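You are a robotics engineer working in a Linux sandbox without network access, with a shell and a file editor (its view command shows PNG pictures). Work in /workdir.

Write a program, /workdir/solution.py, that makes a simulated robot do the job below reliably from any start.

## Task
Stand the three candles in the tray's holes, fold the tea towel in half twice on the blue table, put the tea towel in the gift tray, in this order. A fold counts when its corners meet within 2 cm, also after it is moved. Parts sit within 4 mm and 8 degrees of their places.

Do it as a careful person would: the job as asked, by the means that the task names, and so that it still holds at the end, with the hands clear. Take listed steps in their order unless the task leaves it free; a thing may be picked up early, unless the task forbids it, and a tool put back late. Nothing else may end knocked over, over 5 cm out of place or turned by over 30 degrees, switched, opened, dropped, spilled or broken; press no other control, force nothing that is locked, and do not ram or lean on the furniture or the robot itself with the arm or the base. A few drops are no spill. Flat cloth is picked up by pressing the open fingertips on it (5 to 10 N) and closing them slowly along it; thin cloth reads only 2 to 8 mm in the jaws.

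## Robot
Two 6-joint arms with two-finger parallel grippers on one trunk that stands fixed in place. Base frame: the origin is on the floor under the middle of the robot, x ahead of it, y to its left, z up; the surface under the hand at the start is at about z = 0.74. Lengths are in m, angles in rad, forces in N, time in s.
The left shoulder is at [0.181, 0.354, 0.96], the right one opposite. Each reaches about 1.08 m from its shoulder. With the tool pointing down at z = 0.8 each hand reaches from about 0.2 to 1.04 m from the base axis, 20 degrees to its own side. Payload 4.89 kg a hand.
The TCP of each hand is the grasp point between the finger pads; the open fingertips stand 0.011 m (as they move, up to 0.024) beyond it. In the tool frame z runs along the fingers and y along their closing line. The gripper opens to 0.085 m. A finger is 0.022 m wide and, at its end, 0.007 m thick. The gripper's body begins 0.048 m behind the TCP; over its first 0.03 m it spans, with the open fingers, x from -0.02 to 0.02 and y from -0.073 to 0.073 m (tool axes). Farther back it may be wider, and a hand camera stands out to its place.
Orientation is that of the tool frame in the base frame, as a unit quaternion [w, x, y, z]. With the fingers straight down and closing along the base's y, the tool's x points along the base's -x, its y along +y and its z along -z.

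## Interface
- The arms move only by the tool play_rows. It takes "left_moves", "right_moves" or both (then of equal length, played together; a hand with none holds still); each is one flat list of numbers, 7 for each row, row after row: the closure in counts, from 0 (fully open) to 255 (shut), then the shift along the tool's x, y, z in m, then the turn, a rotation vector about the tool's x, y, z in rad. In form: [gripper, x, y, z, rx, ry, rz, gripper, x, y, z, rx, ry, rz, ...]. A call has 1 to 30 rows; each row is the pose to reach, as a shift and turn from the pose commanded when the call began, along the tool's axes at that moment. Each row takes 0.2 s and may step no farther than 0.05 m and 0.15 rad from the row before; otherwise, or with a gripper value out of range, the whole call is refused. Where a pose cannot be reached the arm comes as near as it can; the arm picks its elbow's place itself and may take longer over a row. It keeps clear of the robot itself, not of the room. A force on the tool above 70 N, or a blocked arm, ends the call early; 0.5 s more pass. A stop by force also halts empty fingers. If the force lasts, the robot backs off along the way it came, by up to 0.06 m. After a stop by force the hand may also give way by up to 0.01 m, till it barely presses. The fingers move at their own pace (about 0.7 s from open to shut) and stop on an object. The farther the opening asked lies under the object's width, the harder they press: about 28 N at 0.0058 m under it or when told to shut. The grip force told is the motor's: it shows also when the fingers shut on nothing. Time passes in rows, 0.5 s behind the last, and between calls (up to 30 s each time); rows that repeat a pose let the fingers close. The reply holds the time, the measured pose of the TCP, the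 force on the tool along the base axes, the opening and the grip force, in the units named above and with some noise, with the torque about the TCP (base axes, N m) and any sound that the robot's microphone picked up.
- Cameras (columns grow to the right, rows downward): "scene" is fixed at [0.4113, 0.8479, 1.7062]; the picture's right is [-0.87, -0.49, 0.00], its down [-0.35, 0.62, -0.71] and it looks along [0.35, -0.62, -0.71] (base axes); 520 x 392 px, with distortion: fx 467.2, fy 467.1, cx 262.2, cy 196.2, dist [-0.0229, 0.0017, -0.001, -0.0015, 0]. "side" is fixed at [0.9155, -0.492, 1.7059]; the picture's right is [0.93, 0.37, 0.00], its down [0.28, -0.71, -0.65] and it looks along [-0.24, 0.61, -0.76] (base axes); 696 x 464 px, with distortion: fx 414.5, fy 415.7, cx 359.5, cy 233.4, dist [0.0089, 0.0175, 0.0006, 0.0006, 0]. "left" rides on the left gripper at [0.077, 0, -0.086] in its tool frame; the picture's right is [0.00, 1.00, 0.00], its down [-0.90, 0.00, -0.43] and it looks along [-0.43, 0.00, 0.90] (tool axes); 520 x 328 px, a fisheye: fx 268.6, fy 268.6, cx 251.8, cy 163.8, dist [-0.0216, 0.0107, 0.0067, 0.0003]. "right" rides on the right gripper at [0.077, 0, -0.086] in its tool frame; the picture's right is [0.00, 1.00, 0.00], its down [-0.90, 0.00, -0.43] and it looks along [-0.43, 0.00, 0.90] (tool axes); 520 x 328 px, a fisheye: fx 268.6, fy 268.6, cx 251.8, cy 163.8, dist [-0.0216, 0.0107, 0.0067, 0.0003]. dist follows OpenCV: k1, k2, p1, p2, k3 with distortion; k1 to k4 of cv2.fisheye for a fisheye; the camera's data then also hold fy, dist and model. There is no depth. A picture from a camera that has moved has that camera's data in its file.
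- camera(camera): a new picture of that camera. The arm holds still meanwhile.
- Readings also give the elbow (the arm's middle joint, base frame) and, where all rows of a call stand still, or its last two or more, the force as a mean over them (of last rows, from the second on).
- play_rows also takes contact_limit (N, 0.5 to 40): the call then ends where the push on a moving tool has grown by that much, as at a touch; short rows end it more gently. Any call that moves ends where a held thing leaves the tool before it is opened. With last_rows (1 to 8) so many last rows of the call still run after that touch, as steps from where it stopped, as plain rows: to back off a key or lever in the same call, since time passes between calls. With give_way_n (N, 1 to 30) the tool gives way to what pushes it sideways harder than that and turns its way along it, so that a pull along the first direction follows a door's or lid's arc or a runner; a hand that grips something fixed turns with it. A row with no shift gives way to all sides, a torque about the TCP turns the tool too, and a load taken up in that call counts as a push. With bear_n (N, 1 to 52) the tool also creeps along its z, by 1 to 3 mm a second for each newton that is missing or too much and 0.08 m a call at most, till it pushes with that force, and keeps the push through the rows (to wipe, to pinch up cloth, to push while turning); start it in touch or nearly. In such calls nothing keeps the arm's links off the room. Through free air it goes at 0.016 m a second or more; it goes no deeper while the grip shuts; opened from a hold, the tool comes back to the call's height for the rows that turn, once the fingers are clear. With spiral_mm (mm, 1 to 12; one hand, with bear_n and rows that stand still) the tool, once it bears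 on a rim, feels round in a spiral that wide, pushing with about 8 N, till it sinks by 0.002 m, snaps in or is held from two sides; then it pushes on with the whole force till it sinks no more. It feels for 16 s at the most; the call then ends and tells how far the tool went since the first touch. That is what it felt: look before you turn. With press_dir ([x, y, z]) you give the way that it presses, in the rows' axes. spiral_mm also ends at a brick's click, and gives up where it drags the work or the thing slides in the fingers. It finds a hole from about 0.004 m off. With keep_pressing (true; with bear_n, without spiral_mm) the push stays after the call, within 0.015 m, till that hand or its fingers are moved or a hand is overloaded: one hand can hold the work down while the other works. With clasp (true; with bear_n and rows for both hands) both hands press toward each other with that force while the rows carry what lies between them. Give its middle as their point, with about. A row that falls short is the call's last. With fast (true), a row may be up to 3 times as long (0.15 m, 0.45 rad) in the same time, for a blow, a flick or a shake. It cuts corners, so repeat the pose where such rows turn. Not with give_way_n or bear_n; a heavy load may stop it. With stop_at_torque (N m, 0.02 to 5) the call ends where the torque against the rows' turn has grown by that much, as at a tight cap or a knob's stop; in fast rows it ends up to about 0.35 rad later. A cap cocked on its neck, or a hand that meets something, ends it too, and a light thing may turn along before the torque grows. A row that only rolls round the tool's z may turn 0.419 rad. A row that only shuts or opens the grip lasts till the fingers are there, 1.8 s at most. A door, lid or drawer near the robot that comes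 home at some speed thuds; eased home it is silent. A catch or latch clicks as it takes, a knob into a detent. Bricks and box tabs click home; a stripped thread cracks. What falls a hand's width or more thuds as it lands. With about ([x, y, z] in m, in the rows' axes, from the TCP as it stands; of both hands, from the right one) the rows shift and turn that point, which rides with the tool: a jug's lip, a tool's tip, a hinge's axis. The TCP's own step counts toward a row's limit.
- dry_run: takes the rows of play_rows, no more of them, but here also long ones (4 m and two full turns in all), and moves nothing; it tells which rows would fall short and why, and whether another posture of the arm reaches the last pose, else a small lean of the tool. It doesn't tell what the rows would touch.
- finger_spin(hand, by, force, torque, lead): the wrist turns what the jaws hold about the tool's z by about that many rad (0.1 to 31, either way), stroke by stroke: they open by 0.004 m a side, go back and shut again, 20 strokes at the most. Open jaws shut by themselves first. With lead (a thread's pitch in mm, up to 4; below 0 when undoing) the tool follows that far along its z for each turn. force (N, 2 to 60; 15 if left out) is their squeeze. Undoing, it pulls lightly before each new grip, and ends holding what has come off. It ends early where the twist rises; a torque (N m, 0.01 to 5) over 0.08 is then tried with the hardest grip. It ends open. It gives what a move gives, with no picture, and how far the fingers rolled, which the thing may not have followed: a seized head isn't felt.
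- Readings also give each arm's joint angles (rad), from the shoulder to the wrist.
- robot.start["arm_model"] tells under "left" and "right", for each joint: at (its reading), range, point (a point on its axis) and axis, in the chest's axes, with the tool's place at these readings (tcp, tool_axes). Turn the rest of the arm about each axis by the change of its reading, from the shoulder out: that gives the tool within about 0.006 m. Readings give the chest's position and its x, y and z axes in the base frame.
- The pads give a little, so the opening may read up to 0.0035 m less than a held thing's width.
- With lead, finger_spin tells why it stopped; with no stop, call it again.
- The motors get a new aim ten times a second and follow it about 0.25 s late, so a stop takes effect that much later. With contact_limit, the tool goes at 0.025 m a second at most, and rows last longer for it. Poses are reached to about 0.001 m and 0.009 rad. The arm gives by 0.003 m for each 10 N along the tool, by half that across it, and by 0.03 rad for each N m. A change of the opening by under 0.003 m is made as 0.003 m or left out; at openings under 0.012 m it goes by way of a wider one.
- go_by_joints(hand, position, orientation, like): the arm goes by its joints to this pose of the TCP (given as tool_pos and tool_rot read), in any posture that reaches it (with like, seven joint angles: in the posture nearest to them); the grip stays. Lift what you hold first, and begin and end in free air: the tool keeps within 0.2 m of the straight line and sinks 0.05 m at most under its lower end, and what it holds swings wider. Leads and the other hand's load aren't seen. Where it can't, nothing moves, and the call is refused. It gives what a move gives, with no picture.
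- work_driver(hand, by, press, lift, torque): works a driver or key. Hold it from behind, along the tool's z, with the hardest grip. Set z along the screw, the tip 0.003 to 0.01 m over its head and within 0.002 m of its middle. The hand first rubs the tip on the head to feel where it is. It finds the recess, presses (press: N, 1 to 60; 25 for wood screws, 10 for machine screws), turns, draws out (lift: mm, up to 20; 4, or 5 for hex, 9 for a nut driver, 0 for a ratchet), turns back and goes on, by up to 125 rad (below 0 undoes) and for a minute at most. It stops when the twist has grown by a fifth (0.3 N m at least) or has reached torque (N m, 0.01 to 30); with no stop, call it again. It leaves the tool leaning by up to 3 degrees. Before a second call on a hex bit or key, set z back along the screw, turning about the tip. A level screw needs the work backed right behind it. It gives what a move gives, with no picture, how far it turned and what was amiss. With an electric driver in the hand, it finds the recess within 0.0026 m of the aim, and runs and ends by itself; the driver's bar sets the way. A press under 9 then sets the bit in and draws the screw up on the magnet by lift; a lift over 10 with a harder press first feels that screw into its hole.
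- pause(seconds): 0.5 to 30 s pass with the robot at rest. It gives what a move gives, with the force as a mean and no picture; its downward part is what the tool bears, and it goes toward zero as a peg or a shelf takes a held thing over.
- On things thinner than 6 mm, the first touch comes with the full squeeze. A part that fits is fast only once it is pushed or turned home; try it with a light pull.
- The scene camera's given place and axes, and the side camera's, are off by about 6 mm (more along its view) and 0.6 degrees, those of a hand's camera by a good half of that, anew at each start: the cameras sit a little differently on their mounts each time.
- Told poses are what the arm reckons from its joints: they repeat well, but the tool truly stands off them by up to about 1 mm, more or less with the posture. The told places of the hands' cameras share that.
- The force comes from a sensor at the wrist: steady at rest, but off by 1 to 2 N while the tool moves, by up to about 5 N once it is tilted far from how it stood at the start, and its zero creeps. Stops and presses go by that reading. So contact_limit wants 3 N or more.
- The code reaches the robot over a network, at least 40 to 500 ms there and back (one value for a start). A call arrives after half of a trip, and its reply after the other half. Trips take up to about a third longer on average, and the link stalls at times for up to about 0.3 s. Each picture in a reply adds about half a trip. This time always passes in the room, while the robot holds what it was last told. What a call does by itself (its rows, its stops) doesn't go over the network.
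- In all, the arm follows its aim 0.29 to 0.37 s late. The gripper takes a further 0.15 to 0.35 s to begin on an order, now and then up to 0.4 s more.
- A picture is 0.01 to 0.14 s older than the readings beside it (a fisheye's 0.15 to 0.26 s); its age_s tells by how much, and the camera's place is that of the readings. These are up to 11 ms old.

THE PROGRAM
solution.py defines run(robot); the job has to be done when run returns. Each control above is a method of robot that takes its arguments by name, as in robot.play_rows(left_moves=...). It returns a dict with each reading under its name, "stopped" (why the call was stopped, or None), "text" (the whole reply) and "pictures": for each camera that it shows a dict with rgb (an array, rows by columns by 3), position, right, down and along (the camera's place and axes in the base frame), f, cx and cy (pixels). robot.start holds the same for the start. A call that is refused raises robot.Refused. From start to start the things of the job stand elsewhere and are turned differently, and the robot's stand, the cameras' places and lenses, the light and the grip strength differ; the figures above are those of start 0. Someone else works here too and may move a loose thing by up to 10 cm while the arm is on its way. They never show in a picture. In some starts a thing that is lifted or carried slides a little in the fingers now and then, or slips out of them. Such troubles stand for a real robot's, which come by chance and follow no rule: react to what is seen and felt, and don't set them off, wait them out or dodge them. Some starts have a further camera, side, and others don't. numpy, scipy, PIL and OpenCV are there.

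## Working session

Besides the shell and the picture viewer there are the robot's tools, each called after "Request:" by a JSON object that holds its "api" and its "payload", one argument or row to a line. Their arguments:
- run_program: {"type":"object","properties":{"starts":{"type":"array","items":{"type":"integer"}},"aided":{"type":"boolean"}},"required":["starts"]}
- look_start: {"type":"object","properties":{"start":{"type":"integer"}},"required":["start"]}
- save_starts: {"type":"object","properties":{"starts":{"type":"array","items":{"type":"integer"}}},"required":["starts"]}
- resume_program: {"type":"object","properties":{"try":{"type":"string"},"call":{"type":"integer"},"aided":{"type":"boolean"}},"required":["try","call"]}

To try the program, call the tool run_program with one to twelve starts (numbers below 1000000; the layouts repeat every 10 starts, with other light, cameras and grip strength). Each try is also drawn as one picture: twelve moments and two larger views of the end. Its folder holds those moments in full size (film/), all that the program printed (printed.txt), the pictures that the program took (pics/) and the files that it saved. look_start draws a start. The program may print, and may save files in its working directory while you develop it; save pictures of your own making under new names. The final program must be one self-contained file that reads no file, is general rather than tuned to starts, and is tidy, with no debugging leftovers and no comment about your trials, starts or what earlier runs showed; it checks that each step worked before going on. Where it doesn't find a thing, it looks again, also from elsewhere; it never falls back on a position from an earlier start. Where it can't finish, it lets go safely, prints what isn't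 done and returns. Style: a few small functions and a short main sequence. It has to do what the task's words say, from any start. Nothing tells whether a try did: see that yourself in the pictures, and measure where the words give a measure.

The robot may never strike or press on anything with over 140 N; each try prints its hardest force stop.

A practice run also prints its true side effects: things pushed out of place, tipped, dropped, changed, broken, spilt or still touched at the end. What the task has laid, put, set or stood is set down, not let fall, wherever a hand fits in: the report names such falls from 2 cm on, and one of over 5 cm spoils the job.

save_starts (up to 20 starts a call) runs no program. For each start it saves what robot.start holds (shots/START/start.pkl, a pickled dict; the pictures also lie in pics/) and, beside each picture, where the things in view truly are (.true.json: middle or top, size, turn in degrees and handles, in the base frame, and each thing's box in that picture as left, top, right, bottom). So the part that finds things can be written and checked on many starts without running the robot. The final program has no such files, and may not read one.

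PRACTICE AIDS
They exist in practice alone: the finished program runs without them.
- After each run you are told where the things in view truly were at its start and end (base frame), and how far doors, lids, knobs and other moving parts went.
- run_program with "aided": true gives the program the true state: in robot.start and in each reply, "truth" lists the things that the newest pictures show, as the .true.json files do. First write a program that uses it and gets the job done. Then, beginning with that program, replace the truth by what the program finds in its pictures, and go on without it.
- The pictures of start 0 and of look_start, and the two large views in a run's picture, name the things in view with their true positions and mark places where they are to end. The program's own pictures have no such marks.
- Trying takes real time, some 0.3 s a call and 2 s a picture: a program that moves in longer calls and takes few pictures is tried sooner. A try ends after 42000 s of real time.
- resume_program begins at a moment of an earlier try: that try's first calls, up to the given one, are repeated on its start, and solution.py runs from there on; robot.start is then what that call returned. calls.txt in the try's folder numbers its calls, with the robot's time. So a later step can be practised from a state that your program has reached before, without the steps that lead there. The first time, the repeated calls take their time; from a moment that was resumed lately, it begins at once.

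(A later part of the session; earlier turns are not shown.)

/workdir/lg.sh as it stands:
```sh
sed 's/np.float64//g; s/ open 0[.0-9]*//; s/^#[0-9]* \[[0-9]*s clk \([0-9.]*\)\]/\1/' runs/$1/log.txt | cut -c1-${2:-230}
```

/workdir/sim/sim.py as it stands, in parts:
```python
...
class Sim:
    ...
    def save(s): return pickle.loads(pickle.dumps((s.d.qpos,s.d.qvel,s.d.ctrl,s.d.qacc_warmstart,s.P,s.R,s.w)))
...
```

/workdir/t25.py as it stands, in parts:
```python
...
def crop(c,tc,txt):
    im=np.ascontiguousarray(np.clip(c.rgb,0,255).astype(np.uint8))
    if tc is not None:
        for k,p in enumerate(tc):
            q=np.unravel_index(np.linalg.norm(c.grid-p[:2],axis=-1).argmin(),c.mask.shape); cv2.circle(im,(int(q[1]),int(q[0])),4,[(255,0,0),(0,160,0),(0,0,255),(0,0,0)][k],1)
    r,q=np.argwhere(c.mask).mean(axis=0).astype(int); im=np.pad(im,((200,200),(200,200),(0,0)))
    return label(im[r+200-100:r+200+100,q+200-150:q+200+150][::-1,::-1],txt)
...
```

```bash
cd /workdir; sh lg.sh 023_start76; cat t29.py; ls runs/023_start76/pics | grep png; python3 t29.py 023_start76
```

```text
275.6 resumed 013_start76:122
285.9 pinched 0.055 r:[ 0.77  -0.012  0.766 -0.006  0.004  0.002] w=0.0036 F=[ 0.  -0.4  9.3]
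293.7 clasped 0.04 r:[ 0.704 -0.011  0.771 -0.012  0.002  0.   ] w=0.0036 F=[ 0.4 -0.3 -0.4]
309.1 == packet: [[86, 36, 0], [74, 31, 8], [74, 23, 6], [78, 28, 0]] top 0.757 pairs [8, 9, 9, 11, 15, 19]
318.6 == slid: [[95, -14, 0], [82, -20, 8], [82, -27, 6], [87, -23, 0]] top 0.757 pairs [7, 9, 10, 12, 16, 19]
327.0 regripped 0 r:[ 0.567 -0.12   0.763 -1.574 -0.003  0.9  ] w=0.0043 F=[-0.4 -0.2  0.3]
330.3 == hang: [[9, 70, 292], [80, 122, 320], [79, 114, 325], [27, 93, 299]] top 1.076 pairs [9, 30, 62, 64, 89, 92]
334.9 == over: [[26, -131, 242], [78, -76, 262], [78, -83, 267], [31, -103, 244]] top 1.019 pairs [9, 29, 56, 57, 75, 78]
338.5 == tray 0: [[62, -311, 6], [81, -306, 38], [75, -321, 25], [76, -300, 10]] top 0.789 pairs [18, 21, 25, 26, 29, 38]
347.0 == over: [[63, -114, 237], [80, -75, 262], [79, -82, 266], [44, -99, 231]] top 1.019 pairs [8, 25, 46, 49, 52, 53]
351.4 == table 0: [[22, -305, 0], [66, -317, 11], [49, -325, 9], [61, -296, 0]] top 0.789 pairs [19, 24, 33, 35, 40, 47]
359.3 == packet: [[21, 55, 0], [80, 42, 11], [59, 34, 0], [64, 66, 0]] top 0.774 pairs [25, 31, 32, 43, 44, 61]
369.4 == slid: [[18, -7, 0], [86, -16, 15], [80, -21, -1], [71, 12, 0]] top 0.769 pairs [18, 34, 35, 56, 64, 70]
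387.1 regripped 0.03 r:[ 0.564 -0.09   0.759 -1.556  0.015  0.894] w=0.0071 F=[-2.9 -0.9  0. ]
390.5 == hang: [[12, 124, 321], [85, 125, 329], [82, 121, 328], [68, 120, 294]] top 1.079 pairs [5, 37, 39, 62, 70, 73]
394.9 == over: [[14, -72, 258], [86, -70, 267], [84, -73, 266], [70, -76, 232]] top 1.016 pairs [4, 37, 39, 62, 70, 73]
398.5 == tray 0.03: [[-11, -302, 18], [87, -308, 38], [84, -313, 37], [56, -296, 5]] top 0.787 pairs [6, 46, 47, 69, 98, 100]
406.1 == over: [[2, -73, 254], [88, -69, 269], [84, -76, 264], [71, -61, 231]] top 1.016 pairs [9, 39, 42, 74, 83, 87]
409.7 == table 0.03: [[-10, -302, 14], [87, -307, 38], [84, -312, 36], [64, -295, 0]] top 0.786 pairs [6, 45, 46, 76, 97, 100]
417.6 == packet: [[-5, 56, 0], [91, 49, 3], [87, 43, 0], [66, 79, 0]] top 0.772 pairs [8, 39, 42, 75, 93, 96]
427.6 == slid: [[-7, -17, 0], [90, -17, 4], [87, -22, -3], [62, 13, 0]] top 0.765 pairs [9, 41, 43, 75, 94, 97]
436.7 regripped 0.015 r:[ 0.566 -0.105  0.763 -1.574 -0.006  0.899] w=0.0052 F=[-0.2 -0.8  0.9]
440.1 == hang: [[-5, 135, 317], [91, 125, 321], [88, 119, 321], [73, 135, 291]] top 1.077 pairs [7, 36, 37, 82, 94, 97]
444.6 == over: [[-7, -62, 258], [89, -72, 262], [86, -77, 262], [71, -61, 232]] top 1.018 pairs [6, 37, 37, 82, 94, 97]
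448.1 == tray last: [[-7, -301, 31], [90, -307, 38], [87, -313, 38], [65, -290, 10]] top 0.79 pairs [7, 41, 42, 76, 95, 97]
456.5 == tray: [[-6, -326, 5], [90, -329, 8], [86, -334, 5], [63, -298, 5]] top 0.772 pairs [7, 41, 43, 74, 92, 96]
exec(open('dev2.py').read())
ims=[]
for d in sys.argv[1:]:
  for e in views(d):
    t=e['tag']; r=e['view'].rgb
    if t.startswith('side'): ims.append(label(cv2.resize(r[30:140,165:335][::-1,::-1],None,fx=2.7,fy=2.7,interpolation=cv2.INTER_CUBIC),t))
    elif t in('scooped','hung','clasp'): ims.append(label(cv2.resize(r[130:328,100:405],None,fx=1.5,fy=1.5,interpolation=cv2.INTER_CUBIC),t))
    elif t.startswith('top'): ims.append(label(cv2.resize(r[40:260,90:420],None,fx=1.39,fy=1.35,interpolation=cv2.INTER_CUBIC),t))
    elif t.startswith('hang'): ims.append(label(cv2.resize(r[0:230,80:435][::-1,::-1],None,fx=1.29,fy=1.29,interpolation=cv2.INTER_CUBIC),t))
    elif t in('packet','tray'): ims.append(label(cv2.resize(r[10:240,80:435],None,fx=1.29,fy=1.29,interpolation=cv2.INTER_CUBIC),t))
grid(ims,4)
155_right.png
173_right.png
178_scene.png
182_left.png
184_scene.png
186_scene.png
189_scene.png
191_scene.png
195_right.png
200_scene.png
205_left.png
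207_scene.png
209_scene.png
212_scene.png
214_scene.png
218_right.png
223_scene.png
227_left.png
229_scene.png
231_scene.png
235_right.png
```

View /workdir/pics/m.png

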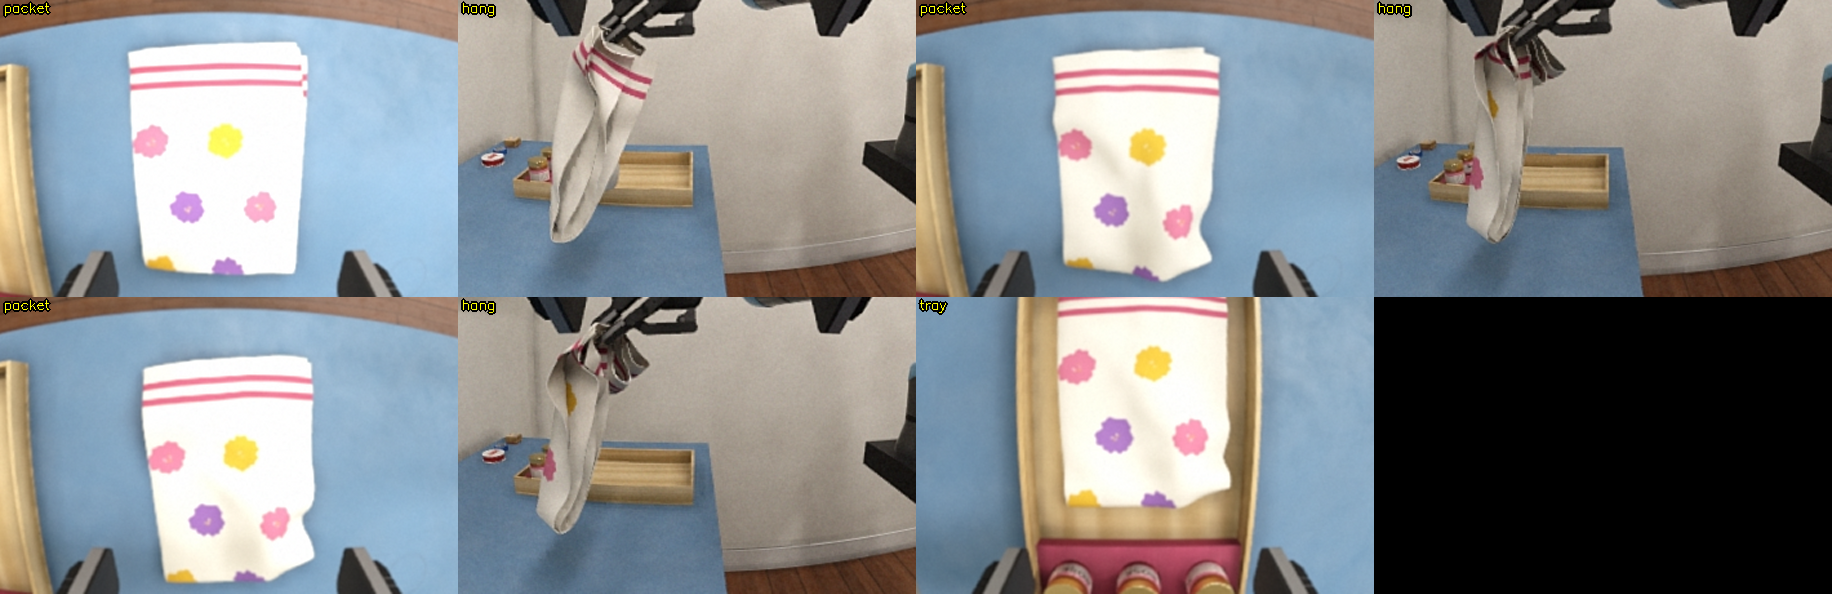

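```bash
cd /workdir; python3 - <<'E'
from PIL import Image
W=Image.new('RGB',(1800,1100))
im=Image.open('runs/022_start76/pics/184_left.png').convert('RGB').rotate(180); W.paste(im.crop((130,80,400,328)).resize((600,550),Image.LANCZOS),(0,0))
im=Image.open('runs/023_start76/pics/182_left.png').convert('RGB').rotate(180); W.paste(im.crop((130,80,400,328)).resize((600,550),Image.LANCZOS),(600,0))
for i,n in enumerate(['04_341s','05_350s','06_360s']):
    im=Image.open(f'runs/022_start76/film/{n}.png').convert('RGB'); print(im.size)
    W.paste(im.resize((600,int(600*im.size[1]/im.size[0]))),(600*i,550))
W.save('pics/m.png')
E
sh lg.sh 016_start76 200; grep -l "tray" runs/017*/log.txt; grep -h -B3 -A1 "== tray" runs/017*/log.txt | cut -c1-220 | head -60
```

```text
(640, 400)
(640, 400)
(640, 400)
275.6 resumed 013_start76:122
285.5 pinched 0.055 r:[ 0.77  -0.012  0.766 -0.006  0.004  0.002] w=0.0036 F=[ 0.2 -0.4  9. ]
289.4 == ridge: [[240, 27, 1], [-234, 50, 3], [-242, 53, 0], [234, 32, 0]] top 0.764 pairs [8, 9, 468, 474, 476, 483]
293.6 clasped 0.04 r:[ 0.703 -0.011  0.774 -0.008 -0.002 -0.   ] w=0.0032 F=[ 0.5 -0.3  0. ]
293.6 == clasp: [[236, 25, 1], [-233, 49, 3], [-241, 53, 0], [231, 30, 0]] top 0.768 pairs [7, 9, 464, 469, 472, 478]
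298.1 lifted r:[ 0.508 -0.208  1.034  1.578 -0.008  0.003] w=0.0032 F=[ 0.7  0.2 -0.4]
301.9 laid r:[ 0.835 -0.206  0.778  1.571  0.007  0.004] w=0.0032 F=[-2.8 -0.9  9.2]
309.6 packet lengths [262, 259, 256] widths [184, 186, 192]
309.6 == box: [[-87, -246, 0], [-66, -241, 0], [-74, -246, 2], [-60, -253, 5]] top 0.761 pairs [9, 13, 14, 16, 21, 29]
316.2 down -0.0004 reach 0.096 r:[ 0.848 -0.206  0.762  1.585  0.002  0.064] w=0.0524 F=[ 0.3 -0.5  1.1]
319.4 scooped r:[ 0.818 -0.206  0.774  1.589 -0.001 -0.136] w=0.0048 F=[ 1.8 -1.  10. ]
319.4 == scooped: [[-89, -235, 0], [-69, -229, 0], [-77, -235, 2], [-63, -241, 5]] top 0.781 pairs [10, 12, 14, 16, 21, 27]
323.7 lifted r:[ 0.532 -0.465  1.069  1.574  0.     0.011] w=0.0043 F=[ 1.  -0.6 -0.7]
323.7 == hung3: [[-63, -327, 78], [-52, -295, 71], [-45, -313, 66], [-36, -330, 70]] top 1.063 pairs [20, 20, 26, 28, 35, 38]
329.3 laid r:[ 0.873 -0.465  0.781  1.574 -0.004  0.001] w=0.0048 F=[-1.7 -1.9  7.6]
337.1 == tray 0.06: [[-79, -210, 7], [-74, -212, 5], [-76, -213, 7], [-62, -212, 10]] top 0.767 pairs [3, 4, 6, 13, 14, 17]
runs/017_start105/log.txt
runs/017_start106/log.txt
runs/017_start107/log.txt
#207 [3525s clk 454.8] !VARIANT {'sweep': 0.025, 'speed': 0.2}
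#208 [3583s clk 459.1] laid r:[ 0.87  -0.368  0.782  1.574  0.     0.006] w=0.0032 F=[-0.3 -0.9 -0.4]
#212 [3619s clk 465.0] PACKET lengths [256, 254, 255] widths [168, 168, 172]
#212 [3619s clk 465.0] == tray: [[-61, -252, 7], [-23, -250, 14], [-85, -254, 5], [-45, -222, 11]] open 0.25 top 0.777 pairs [24, 34, 36, 39, 51, 63]
#215 [3718s clk 476.8] clasped 0.04 r:[ 0.87  -0.368  0.781  1.571  0.     0.003] w=0.0028 F=[-1.3 -1.4  2.3]
--
#216 [3769s clk 480.4] !VARIANT {'sweep': 0.04, 'speed': 0.2}
#217 [3827s clk 484.4] laid r:[ 0.872 -0.366  0.784  1.578 -0.001  0.001] w=0.0024 F=[-1.  -0.9  0. ]
#221 [3869s clk 490.4] PACKET lengths [259, 254, 247] widths [158, 187, 158]
#221 [3869s clk 490.4] == tray: [[-15, -245, 20], [-4, -240, 18], [-56, -254, 34], [-32, -209, 9]] open 0.25 top 0.783 pairs [12, 41, 42, 45, 56, 57]
#224 [3993s clk 502.4] clasped 0.04 r:[ 0.871 -0.366  0.782  1.578 -0.    -0.003] w=0.0038 F=[-0.2 -0.9  0. ]
--
#225 [4036s clk 505.9] !VARIANT {'sweep': 0.025, 'speed': 0.2}
#226 [4098s clk 510.9] laid r:[ 0.871 -0.366  0.783  1.578 -0.003  0.006] w=0.0035 F=[-0.1 -0.3  3.1]
#230 [4141s clk 516.9] PACKET lengths [255, 256, 254] widths [157, 165, 166]
#230 [4141s clk 516.9] == tray: [[-33, -241, 24], [-25, -240, 18], [-75, -243, 37], [5, -198, 14]] open 0.23 top 0.783 pairs [9, 44, 52, 53, 59, 95]
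#233 [4191s clk 524.4] clasped 0.04 r:[ 0.871 -0.367  0.781  1.576 -0.003  0.003] w=0.0035 F=[ 0.3 -1.1  1. ]
--
#234 [4236s clk 527.9] !VARIANT {'sweep': 0.04, 'speed': 0.2}
#235 [4283s clk 532.0] laid r:[ 0.871 -0.366  0.782  1.576 -0.001  0.004] w=0.0035 F=[ 0.2 -1.1  0.2]
#239 [4314s clk 538.0] PACKET lengths [255, 250, 253] widths [158, 164, 149]
#239 [4314s clk 538.0] == tray: [[-32, -242, 25], [-30, -242, 18], [-79, -243, 38], [13, -192, 14]] open 0.23 top 0.786 pairs [7, 49, 53, 66, 69, 108]
#242 [4321s clk 540.5] == s0: [[641, -389, 766], [642, -387, 759], [636, -436, 779], [696, -349, 755]] open 0.23 top 0.786 pairs [7, 49, 53, 66, 69, 108]
--
#255 [5115s clk 642.6] !VARIANT {'sweep': 0.04, 'speed': 0.2}
#256 [5168s clk 648.1] laid r:[ 0.872 -0.465  0.783  1.571  0.    -0.003] w=0.0045 F=[0.6 0.6 0.7]
#260 [5204s clk 654.4] PACKET lengths [236, 263, 252] widths [172, 168, 132]
#260 [5204s clk 654.4] == tray: [[-63, -201, 26], [-54, -268, 14], [-114, -191, 5], [-111, -186, 11]] open 0.24 top 0.781 pairs [8, 53, 57, 69, 98, 100]
#263 [5297s clk 666.3] clasped 0.04 r:[ 0.872 -0.464  0.78   1.574 -0.001  0.001] w=0.0045 F=[0.  0.2 0.8]
--
#266 [5418s clk 680.2] SHORT 0.025  r:[ 0.86  -0.464  0.804  1.554 -0.002  0.038] w=0.0036 F=[-4.9 -0.2  2.7]
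#266 [5418s clk 680.2] laid r:[ 0.86  -0.464  0.804  1.554 -0.002  0.038] w=0.0036 F=[-4.9 -0.2  2.7]
#270 [5438s clk 686.3] PACKET lengths [208, 227, 104] widths [205, 162, 65]
#270 [5438s clk 686.3] == tray: [[-110, -123, 8], [-81, -242, 1], [-144, -92, 0], [-122, -111, 8]] open 0.23 top 0.792 pairs [17, 30, 46, 123, 138, 163]
#273 [5501s clk 698.0] clasped 0.04 r:[ 0.859 -0.463  0.801  1.54  -0.001  0.04 ] w=0.0087 F=[-0.4 -0.9 -2.6]
--
#275 [5566s clk 706.5] SHORT 0.028  r:[ 0.855 -0.464  0.804  1.559 -0.003  0.042] w=0.0036 F=[-4.1  0.7  2.3]
#275 [5566s clk 706.5] laid r:[ 0.855 -0.464  0.804  1.559 -0.003  0.042] w=0.0036 F=[-4.1  0.7  2.3]
#279 [5586s clk 712.7] PACKET lengths [199, 216, 115] widths [205, 161, 47]
#279 [5586s clk 712.7] == tray: [[-90, -128, 11], [-62, -243, 3], [-142, -82, 0], [-106, -116, 9]] open 0.23 top 0.793 pairs [19, 50, 70, 119, 134, 180]
#282 [5658s clk 724.6] clasped 0.04 r:[ 0.856 -0.464  0.801  1.555 -0.     0.042] w=0.0093 F=[ 2.3  0.2 -2.4]
--
#230 [4502s clk 557.3] !VARIANT {'sweep': 0.04, 'speed': 0.08}
#232 [4524s clk 566.6] laid r:[ 0.923 -0.41   0.782  1.551  0.004  0.001] w=0.0000 F=[ 0.2 -0.2 -0.6]
#236 [4541s clk 572.8] PACKET lengths [250, 257, 256] widths [188, 178, 180]
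#236 [4541s clk 572.8] == tray: [[-42, -215, 9], [-70, -264, 7], [-80, -250, 6], [-56, -253, 4]] open 0.27 top 0.766 pairs [17, 18, 24, 41, 51, 56]
#239 [4555s clk 579.7] clasped 0.04 r:[ 0.923 -0.411  0.781  1.551 -0.003 -0.   ] w=0.0000 F=[-0.4  0.  -1.2]
#241 [4563s clk 583.2] PACKET lengths [252, 257, 256] widths [189, 178, 180]
#241 [4563s clk 583.2] == tray: [[-42, -215, 9], [-70, -264, 7], [-80, -250, 6], [-56, -253, 4]] open 0.27 top 0.766 pairs [17, 18, 24, 41, 51, 56]
#244 [4579s clk 590.4] clasped 0.04 r:[ 0.923 -0.41   0.78   1.551  0.003  0.   ] w=0.0000 F=[ 0.  -0.2 -0.5]
#246 [4587s clk 593.9] PACKET lengths [250, 257, 256] widths [190, 178, 180]
#246 [4587s clk 593.9] == tray: [[-43, -215, 9], [-71, -263, 7], [-80, -250, 6], [-56, -253, 4]] open 0.27 top 0.766 pairs [17, 18, 24, 41, 51, 56]
#249 [4602s clk 600.8] clasped 0.04 r:[ 0.923 -0.411  0.781  1.554 -0.001  0.001] w=0.0000 F=[-0.5  0.  -0.7]
#251 [4610s clk 604.3] PACKET lengths [251, 258, 256] widths [189, 178, 180]
#251 [4610s clk 604.3] == tray: [[-40, -217, 9], [-67, -266, 7], [-76, -252, 6], [-52, -255, 4]] open 0.27 top 0.766 pairs [17, 18, 24, 41, 51, 56]
#254 [4617s clk 606.8] == s0: [[690, -200, 750], [642, -229, 748], [656, -238, 747], [652, -214, 745]] open 0.27 top 0.766 pairs [17, 18, 24, 41, 51, 56]
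```

View /workdir/pics/m.png

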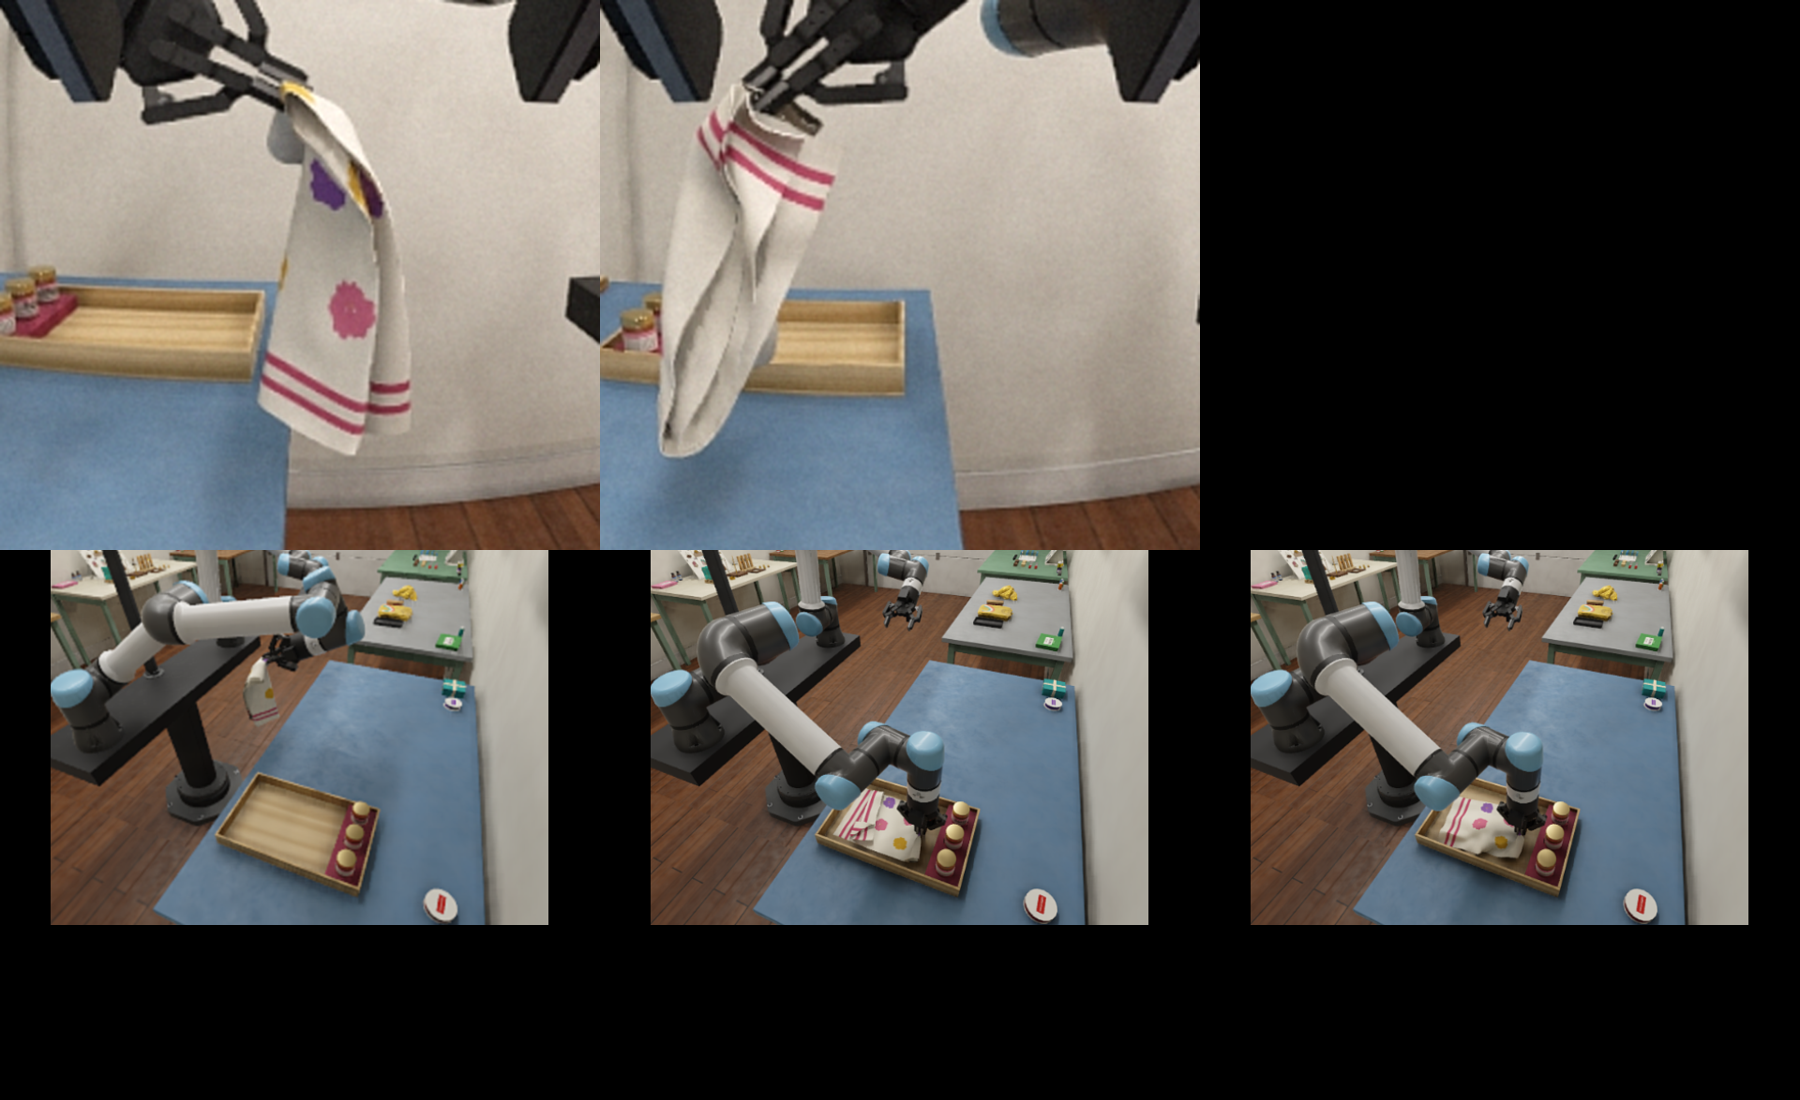

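```bash
cd /workdir; nproc; free -g | head -2; ls sim; cat sim/sim.py
```

```text
2
               total        used        free      shared  buff/cache   available
Mem:               3           0           3           0           0           3
MUJOCO_LOG.TXT
a.txt
b.txt
c.txt
run.sh
s0.py
s1.py
s2.py
s3.py
s4.py
sim.py
"""My own rough model of the towel and two free-flying grippers, behind the robot's interface (dev only)."""
import mujoco, numpy as np, time, sys, os, pickle, cv2, copy
from scipy.spatial.transform import Rotation
from scipy import ndimage, spatial
L,W=0.494,0.354
import warnings; warnings.simplefilter("ignore")
def _warn(m):
    if "unstable" in m: print(m,flush=True); os._exit(1)
mujoco.set_mju_user_warning(_warn)
HANDS=('left','right')
PAR=dict(nx=19,ny=14,dt=.002,young=1e4,mu_c=.4,mu_t=.7,mu_p=1.1,mass=.05,it=40,damp=2e-4,patch=4,solver='CG',cone='elliptic',imp=3,rad=.001)
LENS={k:v for k,v in pickle.load(open('/workdir/shots/0/start.pkl','rb'))['pictures']['left'].items() if k!='rgb'}
class Refused(Exception): pass
def build(p,table,tray):
    nx,ny=p['nx'],p['ny']; X,Y=np.meshgrid(np.linspace(-L/2,L/2,nx),np.linspace(-W/2,W/2,ny),indexing='ij'); rest=np.c_[X.ravel(),Y.ravel(),0*X.ravel()]
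    idx=np.arange(nx*ny).reshape(nx,ny)
    def tris(i,j):
        a,b,c,d=idx[i,j],idx[i+1,j],idx[i+1,j+1],idx[i,j+1]
        return [(a,b,c),(a,c,d)] if (i+j)%2==0 or p.get('uni') else [(a,b,d),(b,c,d)]
    T=[t for i in range(nx-1) for j in range(ny-1) for t in tris(i,j)]
    mv=p['mass']/nx/ny; sol='solref="0.004 1" solimp="0.98 0.999 0.001"'
    bodies=''.join(f'<body name="v{k}" pos="{x} {y} 0"><inertial pos="0 0 0" mass="{mv}" diaginertia="1e-9 1e-9 1e-9"/>'+''.join(f'<joint type="slide" axis="{a}" damping="{p["damp"]}"/>' for a in('1 0 0','0 1 0','0 0 1'))+f'<geom size="{p["rad"]}" contype="2" conaffinity="0" friction="0.01" {sol}/></body>' for k,(x,y,z) in enumerate(rest))
    def flex(name,ts,inner):
        vs=sorted({v for t in ts for v in t}); at={v:k for k,v in enumerate(vs)}
        return f'<flex name="{name}" dim="2" radius="{p["rad"]}" body="{" ".join(f"v{v}" for v in vs)}" vertex="{"0 0 0 "*len(vs)}" element="{" ".join(str(at[v]) for t in ts for v in t)}">{inner}</flex>'
    fl=flex('c',T,f'<contact contype="0" conaffinity="0" selfcollide="none" internal="false"/><elasticity young="{p["young"]}" poisson="0" thickness="1e-3" elastic2d="bend"/>')
    s=p['patch']
    for i0 in range(0,nx-1,s):
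        for j0 in range(0,ny-1,s):
            fl+=flex(f'p{i0}_{j0}',[t for i in range(i0,min(i0+s,nx-1)) for j in range(j0,min(j0+s,ny-1)) for t in tris(i,j)],f'<contact contype="1" conaffinity="1" selfcollide="auto" internal="false" friction="{p["mu_c"]}" {sol}/>')
    def box(f,u,v,z,su,sv,sz,edge=False):
        x,y=f.at(u,v); s=f'<geom type="box" pos="{x} {y} {z}" size="{sv} {su} {sz}" euler="0 0 {f.yaw}" contype="0" conaffinity="6" friction="{p["mu_t"]}" {sol}/>'
        return s
    def cap(f,a,b,z,r):
        return f'<geom type="capsule" size="{r}" fromto="{" ".join(map(str,[*f.at(*a),z-r,*f.at(*b),z-r]))}" contype="0" conaffinity="1" friction="{p["mu_t"]}" {sol}/>'
    world=box(table,0,.34,.72,.64,.34,.02)+cap(table,(-.64,.004),(.64,.004),.74,.004)
    world+=box(tray,0,-.144,.7425,.118,.19,.0025)+box(tray,0,0,.7525,.115,.043,.0125)
    for u in(-.115,.115): world+=box(tray,u,-.144,.76,.003,.19,.02)+cap(tray,(u,-.334),(u,.046),.78,.003)
    for v in(-.331,.043): world+=box(tray,0,v,.76,.118,.003,.02)+cap(tray,(-.118,v),(.118,v),.78,.003)
    hands=acts=eqs=''
    for h in HANDS:
        hands+=f'<body name="{h}" gravcomp="1"><inertial pos="0 0 0" mass="1" diaginertia=".005 .005 .005"/>'+''.join(f'<joint name="{h}{k}" type="{t}" axis="{a}" damping="{dm}"/>' for k,(t,a,dm) in enumerate([('slide','1 0 0',160),('slide','0 1 0',160),('slide','0 0 1',120),('hinge','0 0 1',.8),('hinge','1 0 0',.8),('hinge','0 1 0',.8)]))
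        acts+=''.join(f'<position joint="{h}{k}" kp="{kp}"/>' for k,kp in enumerate([6666,6666,3333,33,33,33]))
        for s in(1,-1):
            hands+=f'<body name="{h}f{s}" gravcomp="1"><inertial pos="0 0 0" mass=".2" diaginertia="1e-4 1e-4 1e-4"/><joint name="{h}y{s}" type="slide" axis="0 {s} 0" damping="60" range="0 .044" solreflimit="0.004 1"/><joint name="{h}z{s}" type="slide" axis="0 0 1" damping="10"/><geom type="box" size=".011 .0035 .02" pos="0 {s*.0035} .0045" contype="4" conaffinity="1" friction="{p["mu_p"]}" {sol}/><geom type="box" size=".011 .0035 .02" pos="0 {s*.0035} .0045" contype="0" conaffinity="0"/></body>'
            acts+=f'<position joint="{h}y{s}" kp="9000" forcerange="-28 28"/>'
            eqs+=f'<joint joint1="{h}z{s}" joint2="{h}y{s}" polycoef="0 0 -6.8 0 0" {sol}/>'
        eqs+=f'<joint joint1="{h}y1" joint2="{h}y-1" {sol}/>'; hands+='</body>'
    xml=f'''<mujoco><compiler angle="radian" autolimits="true"/><option timestep="{p['dt']}" integrator="{p.get('integ','Euler')}" solver="{p['solver']}" iterations="{p['it']}" tolerance="1e-10" jacobian="sparse" cone="{p['cone']}" impratio="{p['imp']}"><flag island="disable" eulerdamp="disable"/></option><size memory="200M"/>
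<worldbody>{world}{bodies}{hands}</worldbody><deformable>{fl}</deformable><equality><flex flex="c" {sol}/>{eqs}</equality><actuator>{acts}</actuator></mujoco>'''
    return mujoco.MjModel.from_xml_string(xml),rest,np.array(T)
def texture(nu,nv):
    x,y=np.meshgrid(np.linspace(-L/2,L/2,nu),np.linspace(-W/2,W/2,nv),indexing='ij'); c=np.zeros((nu,nv,3))+(228,228,220)
    rng=np.random.default_rng(1)
    for i,a in enumerate(np.linspace(-.15,.15,5)):
        for j,b in enumerate(np.linspace(-.115,.115,4)):
            c[np.hypot(x-a-rng.uniform(-.01,.01),y-b-rng.uniform(-.008,.008))<.018]=[(220,120,150),(150,95,190),(215,175,50)][(i+j)%3]
    for s in(.021,.038): c[np.abs(L/2-np.abs(x)-s)<.0035]=(200,80,110)
    return c
TEX=texture(620,444)
class Sim:
    Refused=Refused
    def __init__(s,table,tray,**par):
        s.p={**PAR,**par}; s.table,s.tray=table,tray; s.m,s.rest,s.T=build(s.p,table,tray); s.d=mujoco.MjData(s.m); s.n=len(s.rest)
        s.q={h:3*s.n+10*k for k,h in enumerate(HANDS)}; s.a={h:8*k for k,h in enumerate(HANDS)}
        s.P={};s.R={};s.w={};s.film=[];s.every=None
        for h,y in zip(HANDS,(.5,-.4)): s.put(h,np.array([.55,y,1.04]),np.diag([-1.,1,-1]),.085)
    def eul(s,h,R):
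        e=Rotation.from_matrix(R).as_euler('ZXY'); q=s.d.qpos[s.q[h]+3:s.q[h]+6]; return q+(e-q+np.pi)%(2*np.pi)-np.pi
    def put(s,h,P,R,w):
        q=s.q[h]; s.d.qpos[q:q+10]=[*P,*s.eul(h,R),w/2,-1.7*w*w,w/2,-1.7*w*w]; s.d.ctrl[s.a[h]:s.a[h]+8]=[*s.d.qpos[q:q+6],w/2,w/2]; s.P[h],s.R[h],s.w[h]=P,R,w
    def set_cloth(s,X):
        s.d.qpos[:3*s.n]=(X-s.rest).ravel(); s.d.qvel[:]=0; mujoco.mj_forward(s.m,s.d)
    @property
    def X(s): return s.d.qpos[:3*s.n].reshape(-1,3)+s.rest
    @property
    def G(s): return s.X.reshape(s.p['nx'],s.p['ny'],3)
    def corners(s): G=s.G; return np.array([G[0,0],G[-1,0],G[-1,-1],G[0,-1]])
    def save(s): return pickle.loads(pickle.dumps((s.d.qpos,s.d.qvel,s.d.ctrl,s.d.qacc_warmstart,s.P,s.R,s.w)))
    def load(s,st):
        s.d.qpos[:],s.d.qvel[:],s.d.ctrl[:],s.d.qacc_warmstart[:],s.P,s.R,s.w=copy.deepcopy(st); mujoco.mj_forward(s.m,s.d)
    def F(s,h):
        q=s.q[h]; return -s.d.actuator_force[s.a[h]:s.a[h]+3]+s.d.qvel[q:q+3]*[160,160,120]
    def frame(s,h):
        q=s.d.qpos[s.q[h]:s.q[h]+6]; return q[:3].copy(),Rotation.from_euler('ZXY',q[3:]).as_matrix()
    def width(s,h): return 2*s.d.qpos[s.q[h]+6]
    def truth(s):
        return [dict(name='tea towel',own_corners=s.corners().tolist(),lies_open=0,top_z=round(s.X[:,2].max(),3),centre=s.X.mean(0).tolist())]
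    def read(s,stopped=None):
        r=dict(clock=s.d.time,stopped=stopped,text='ok',truth=s.truth())
        for h in HANDS:
            P,R=s.frame(h); x,y,z,w=Rotation.from_matrix(R).as_quat()
            r.update({h+'_tool_pos':P.tolist(),h+'_tool_rot':[w,x,y,z],h+'_grip_width':max(s.width(h)-.0035*(s.w[h]<s.width(h)-.001),0),h+'_grip_force':28*(s.w[h]<.001),h+'_wrist_force':s.F(h).tolist()})
        return r
    @property
    def start(s): return {**s.read(),'pictures':{}}
    def tick(s,aims,grips):
        for h,(P,R) in aims.items():
            c=s.d.ctrl[s.a[h]:s.a[h]+6]; c+=.15*(np.r_[P,s.eul(h,R)]-c)
        for h,w in grips.items():
            c=s.d.ctrl[s.a[h]+6:s.a[h]+8]; c+=np.clip((w if w>.0005 else -.006)/2-c,-.0012,.0012)
        mujoco.mj_step(s.m,s.d,round(.02/s.p['dt']))
        if s.every and round(s.d.time/.02)%round(s.every/.02)==0: s.film.append(s.d.qpos.copy())
    def play_rows(s,left_moves=None,right_moves=None,contact_limit=None,fast=False,bear_n=None):
        rows={h:np.reshape(m,(-1,7)) for h,m in (('left',left_moves),('right',right_moves)) if m is not None}
        for r in rows.values():
            assert 1<=len(r)<=30 and r[:,0].min()>=0 and r[:,0].max()<=255
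            assert np.linalg.norm(np.diff(np.vstack([[0,0,0],r[:,1:4]]),axis=0),axis=1).max()<=0.0501*(3 if fast else 1)
        P0,R0=dict(s.P),dict(s.R); stopped=None; F0={h:s.F(h) for h in rows}; Fm=dict(F0); last={h:np.zeros(6) for h in rows}; creep=dict.fromkeys(rows,0); queue=[dict(s.w)]*10
        def aims(x):
            for h in rows: s.P[h]=P0[h]+R0[h]@(x[h][:3]+[0,0,creep[h]]); s.R[h]=R0[h]@Rotation.from_rotvec(x[h][3:]).as_matrix()
            return {h:(s.P[h],s.R[h]) for h in HANDS}
        for i in range(len(r)):
            step={h:rows[h][i,1:]-last[h] for h in rows}; n=10; far=max(np.linalg.norm(v[:3]) for v in step.values())
            if contact_limit: n=max(10,int(far/.025/.02))
            w={h:.085*(1-rows[h][i,0]/255) for h in rows}
            if far<1e-5: n=max(n,int(max(abs(w[h]-s.w[h]) for h in rows)/.0024))
            shutting=any(w[h]<s.w[h]-1e-4 for h in rows); s.w.update(w)
            for k in range(n):
                queue.append(dict(s.w)); s.tick(aims({h:last[h]+step[h]*(k+1)/n for h in rows}),queue.pop(0))
                for h in rows:
                    Fm[h]=.7*Fm[h]+.3*s.F(h)
                    if contact_limit and far>0 and -(Fm[h]-F0[h])@(R0[h]@step[h][:3])/(np.linalg.norm(step[h][:3])+1e-12)>contact_limit: stopped='touch'
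                    if np.linalg.norm(Fm[h])>70: stopped='force'
                    if bear_n: creep[h]+=min(.002*.02*(bear_n+Fm[h]@R0[h][:,2]),0 if shutting else 1)
                if stopped: break
            if stopped:
                for h in rows:
                    c=s.d.ctrl[s.a[h]:s.a[h]+6]; s.P[h]=c[:3].copy(); s.R[h]=Rotation.from_euler('ZXY',c[3:]).as_matrix()
                break
            last={h:rows[h][i,1:] for h in rows}
        for k in range(38): queue.append(dict(s.w)); s.tick({h:(s.P[h],s.R[h]) for h in HANDS},queue.pop(0))
        if stopped=='touch':
            for h in rows: s.P[h]=s.frame(h)[0]
            for k in range(10): s.tick({h:(s.P[h],s.R[h]) for h in HANDS},s.w)
        return s.read(stopped)
    def pause(s,seconds):
        for k in range(int(seconds/.02)): s.tick({h:(s.P[h],s.R[h]) for h in HANDS},s.w)
        return s.read()
    def dense(s,G=None):
        G=s.G if G is None else G; nx,ny=G.shape[:2]; a,b=np.meshgrid(np.linspace(0,ny-1,444,dtype='f'),np.linspace(0,nx-1,620,dtype='f'))
        i,j=np.minimum(b.astype(int),nx-2),np.minimum(a.astype(int),ny-2); u,v=(b-i)[...,None],(a-j)[...,None]
        A,B,C,D=G[i,j],G[i+1,j],G[i+1,j+1],G[i,j+1]; even=((i+j)%2==0)[...,None]|bool(s.p.get('uni'))
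        P=np.where(even,np.where(u>v,A+u*(B-A)+v*(C-B),A+v*(D-A)+u*(C-D)),np.where(u+v<1,A+u*(B-A)+v*(D-A),C+(1-u)*(D-C)+(1-v)*(B-C)))
        N=np.cross(np.gradient(P,axis=0),np.gradient(P,axis=1)); N/=np.linalg.norm(N,axis=-1,keepdims=True)+1e-15
        return P.reshape(-1,3),(TEX*(.72+.28*np.abs(N@[.3,.2,.93]))[...,None]).reshape(-1,3)
    def ground(s,xy):
        u,v=np.moveaxis(s.table.uv(xy),-1,0); a,b=np.moveaxis(s.tray.uv(xy),-1,0); im=np.zeros(xy.shape[:-1]+(3,))+(120,95,85)
        im[(np.abs(u)<.64)&(v>0)&(v<.68)]=(85,125,165); im[(np.abs(a)<.118)&(b<.046)&(b>-.334)]=(200,175,100); im[(np.abs(a)<.113)&(np.abs(b)<.043)]=(150,40,80)
        return im
    def camera(s,camera):
        if camera not in HANDS: return dict(truth=s.truth(),pictures={})
        P,R=s.frame(camera); A=np.array([[0,1,0],[-.9028,0,-.43],[-.43,0,.9028]])@R.T; pos=P+R@[.077,0,-.086]; Ln=LENS
        y,x=np.indices((328,520)); x=(x+.5-Ln['cx'])/Ln['f']; y=(y+.5-Ln['cy'])/Ln['f']; th=np.hypot(x,y)+1e-9
        ray=np.stack([np.sin(th)*x/th,np.sin(th)*y/th,np.cos(th)],-1)@A; t=(0.74-pos[2])/np.minimum(ray[...,2],-1e-3); rgb=s.ground(pos[:2]+t[...,None]*ray[...,:2])
        pts,col=s.dense(); c=(pts-pos)@A.T; r=np.hypot(c[:,0],c[:,1])+1e-9; k=Ln['f']*np.arctan2(r,c[:,2])/r
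        splat(rgb,Ln['cx']-.5+k*c[:,0],Ln['cy']-.5+k*c[:,1],np.linalg.norm(c,axis=1),col)
        rgb=cv2.GaussianBlur(rgb,(0,0),.6).astype(np.uint8)
        return dict(truth=s.truth(),pictures={camera:{**Ln,'dist':[0,0,0,0],'fy':Ln['f'],'rgb':rgb,'position':pos,'right':A[0],'down':A[1],'along':A[2]}})
    def shot(s,middle,yaw,elev,size=(.36,.3),step=.001,qpos=None):
        """An orthographic debugging view."""
        q=s.d.qpos if qpos is None else qpos
        al=np.array([np.cos(yaw)*np.cos(elev),np.sin(yaw)*np.cos(elev),-np.sin(elev)]); ri=np.array([np.sin(yaw),-np.cos(yaw),0]); dn=np.cross(al,ri); middle=np.r_[middle,.74][:3]
        y,x=np.indices((int(size[1]/step),int(size[0]/step))); x0,y0=x.mean(),y.mean(); o=middle+step*((x-x0)[...,None]*ri+(y-y0)[...,None]*dn)
        im=s.ground((o+((o[...,2]-.74)/max(-al[2],1e-3))[...,None]*al)[...,:2])
        pts,col=s.dense((q[:3*s.n].reshape(-1,3)+s.rest).reshape(s.p['nx'],s.p['ny'],3)); pts,col=[pts],[col]
        for h in HANDS:
            a=q[s.q[h]:s.q[h]+10]; R=Rotation.from_euler('ZXY',a[3:6]).as_matrix(); g=np.mgrid[-.011:.011:23j,0:.007:8j,-.0155:.0245:41j].reshape(3,-1).T
            for sg in(1,-1): pts.append(a[:3]+((g+[0,a[6],a[7]])*[1,sg,1])@R.T); col.append(g*0+40)
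        c=np.vstack(pts)-middle; splat(im,x0+c@ri/step,y0+c@dn/step,c@al,np.vstack(col))
        return np.ascontiguousarray(im.astype(np.uint8))
def splat(im,x,y,z,col):
    x,y=np.round(x).astype(int),np.round(y).astype(int); ok=np.flatnonzero((x>=0)&(y>=0)&(x<im.shape[1])&(y<im.shape[0])); o=ok[np.argsort(-z[ok])]; im[y[o],x[o]]=col[o]
def program(run='017_start106',files=(),**par):
    """My program's functions, a simulated robot, its Arms and the scene of a saved run."""
    S={}
    for f in [f'src/{n}.py' for n in 'core view scene candles towelsee towel fold1 fold2'.split()]+['devhead.py',*files]:
        exec(compile(''.join('\n' if 'views.pkl' in l or 'pickle.dump' in l else l for l in open('/workdir/'+f)),f,'exec'),S)
    p=pickle.load(open(f'/workdir/runs/{run}/scene.pkl','rb'))
    def fr(v):
        f=S['Frame'](v['origin'],v['deep']); f.__dict__.update(v); return f
    sc=S['Scene'](fr(p['table']),fr(p['tray'])); sc.clutter=p['back']; sc.fixtures=spatial.KDTree(np.vstack([p['back'],(9,9)]))
    robot=Sim(sc.table,sc.tray,**par)
    def log(self,msg='',*hands):
        if getattr(robot,'verbose',1): print(f"[{robot.d.time:.1f}] {msg}",*(f"{h[0]}:{np.round(self.pose(h),3)} w={self.width(h):.4f} F={np.round(self.force(h),1)}" for h in hands),flush=True)
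    S['Arms'].log=log
    def arms():
        a=S['Arms'](robot); a.rest={h:S['rest_pose'](h,S['bearing'](h,sc.table.at(S['SIDE'][h]*sc.table.length/2,0))) for h in HANDS}; a.mount={h:np.zeros(3) for h in HANDS}; return a
    return S,robot,arms,sc
def grid(ims,cols,out='/workdir/pics/m.png'):
    h=max(i.shape[0] for i in ims)+2; w=max(i.shape[1] for i in ims)+2; M=np.zeros((h*((len(ims)+cols-1)//cols),w*cols,3),np.uint8)
    for k,i in enumerate(ims): M[h*(k//cols):h*(k//cols)+i.shape[0],w*(k%cols):w*(k%cols)+i.shape[1]]=i
    cv2.imwrite(out,M[...,::-1])
def label(im,t):
    cv2.putText(im,str(t),(3,12),0,0.45,(0,0,0),3); cv2.putText(im,str(t),(3,12),0,0.45,(255,255,0),1); return im
def flat(robot,frame):
    r=robot.rest; return np.c_[frame.at(r[:,0],r[:,1]+W/2),np.full(len(r),.741)]
```

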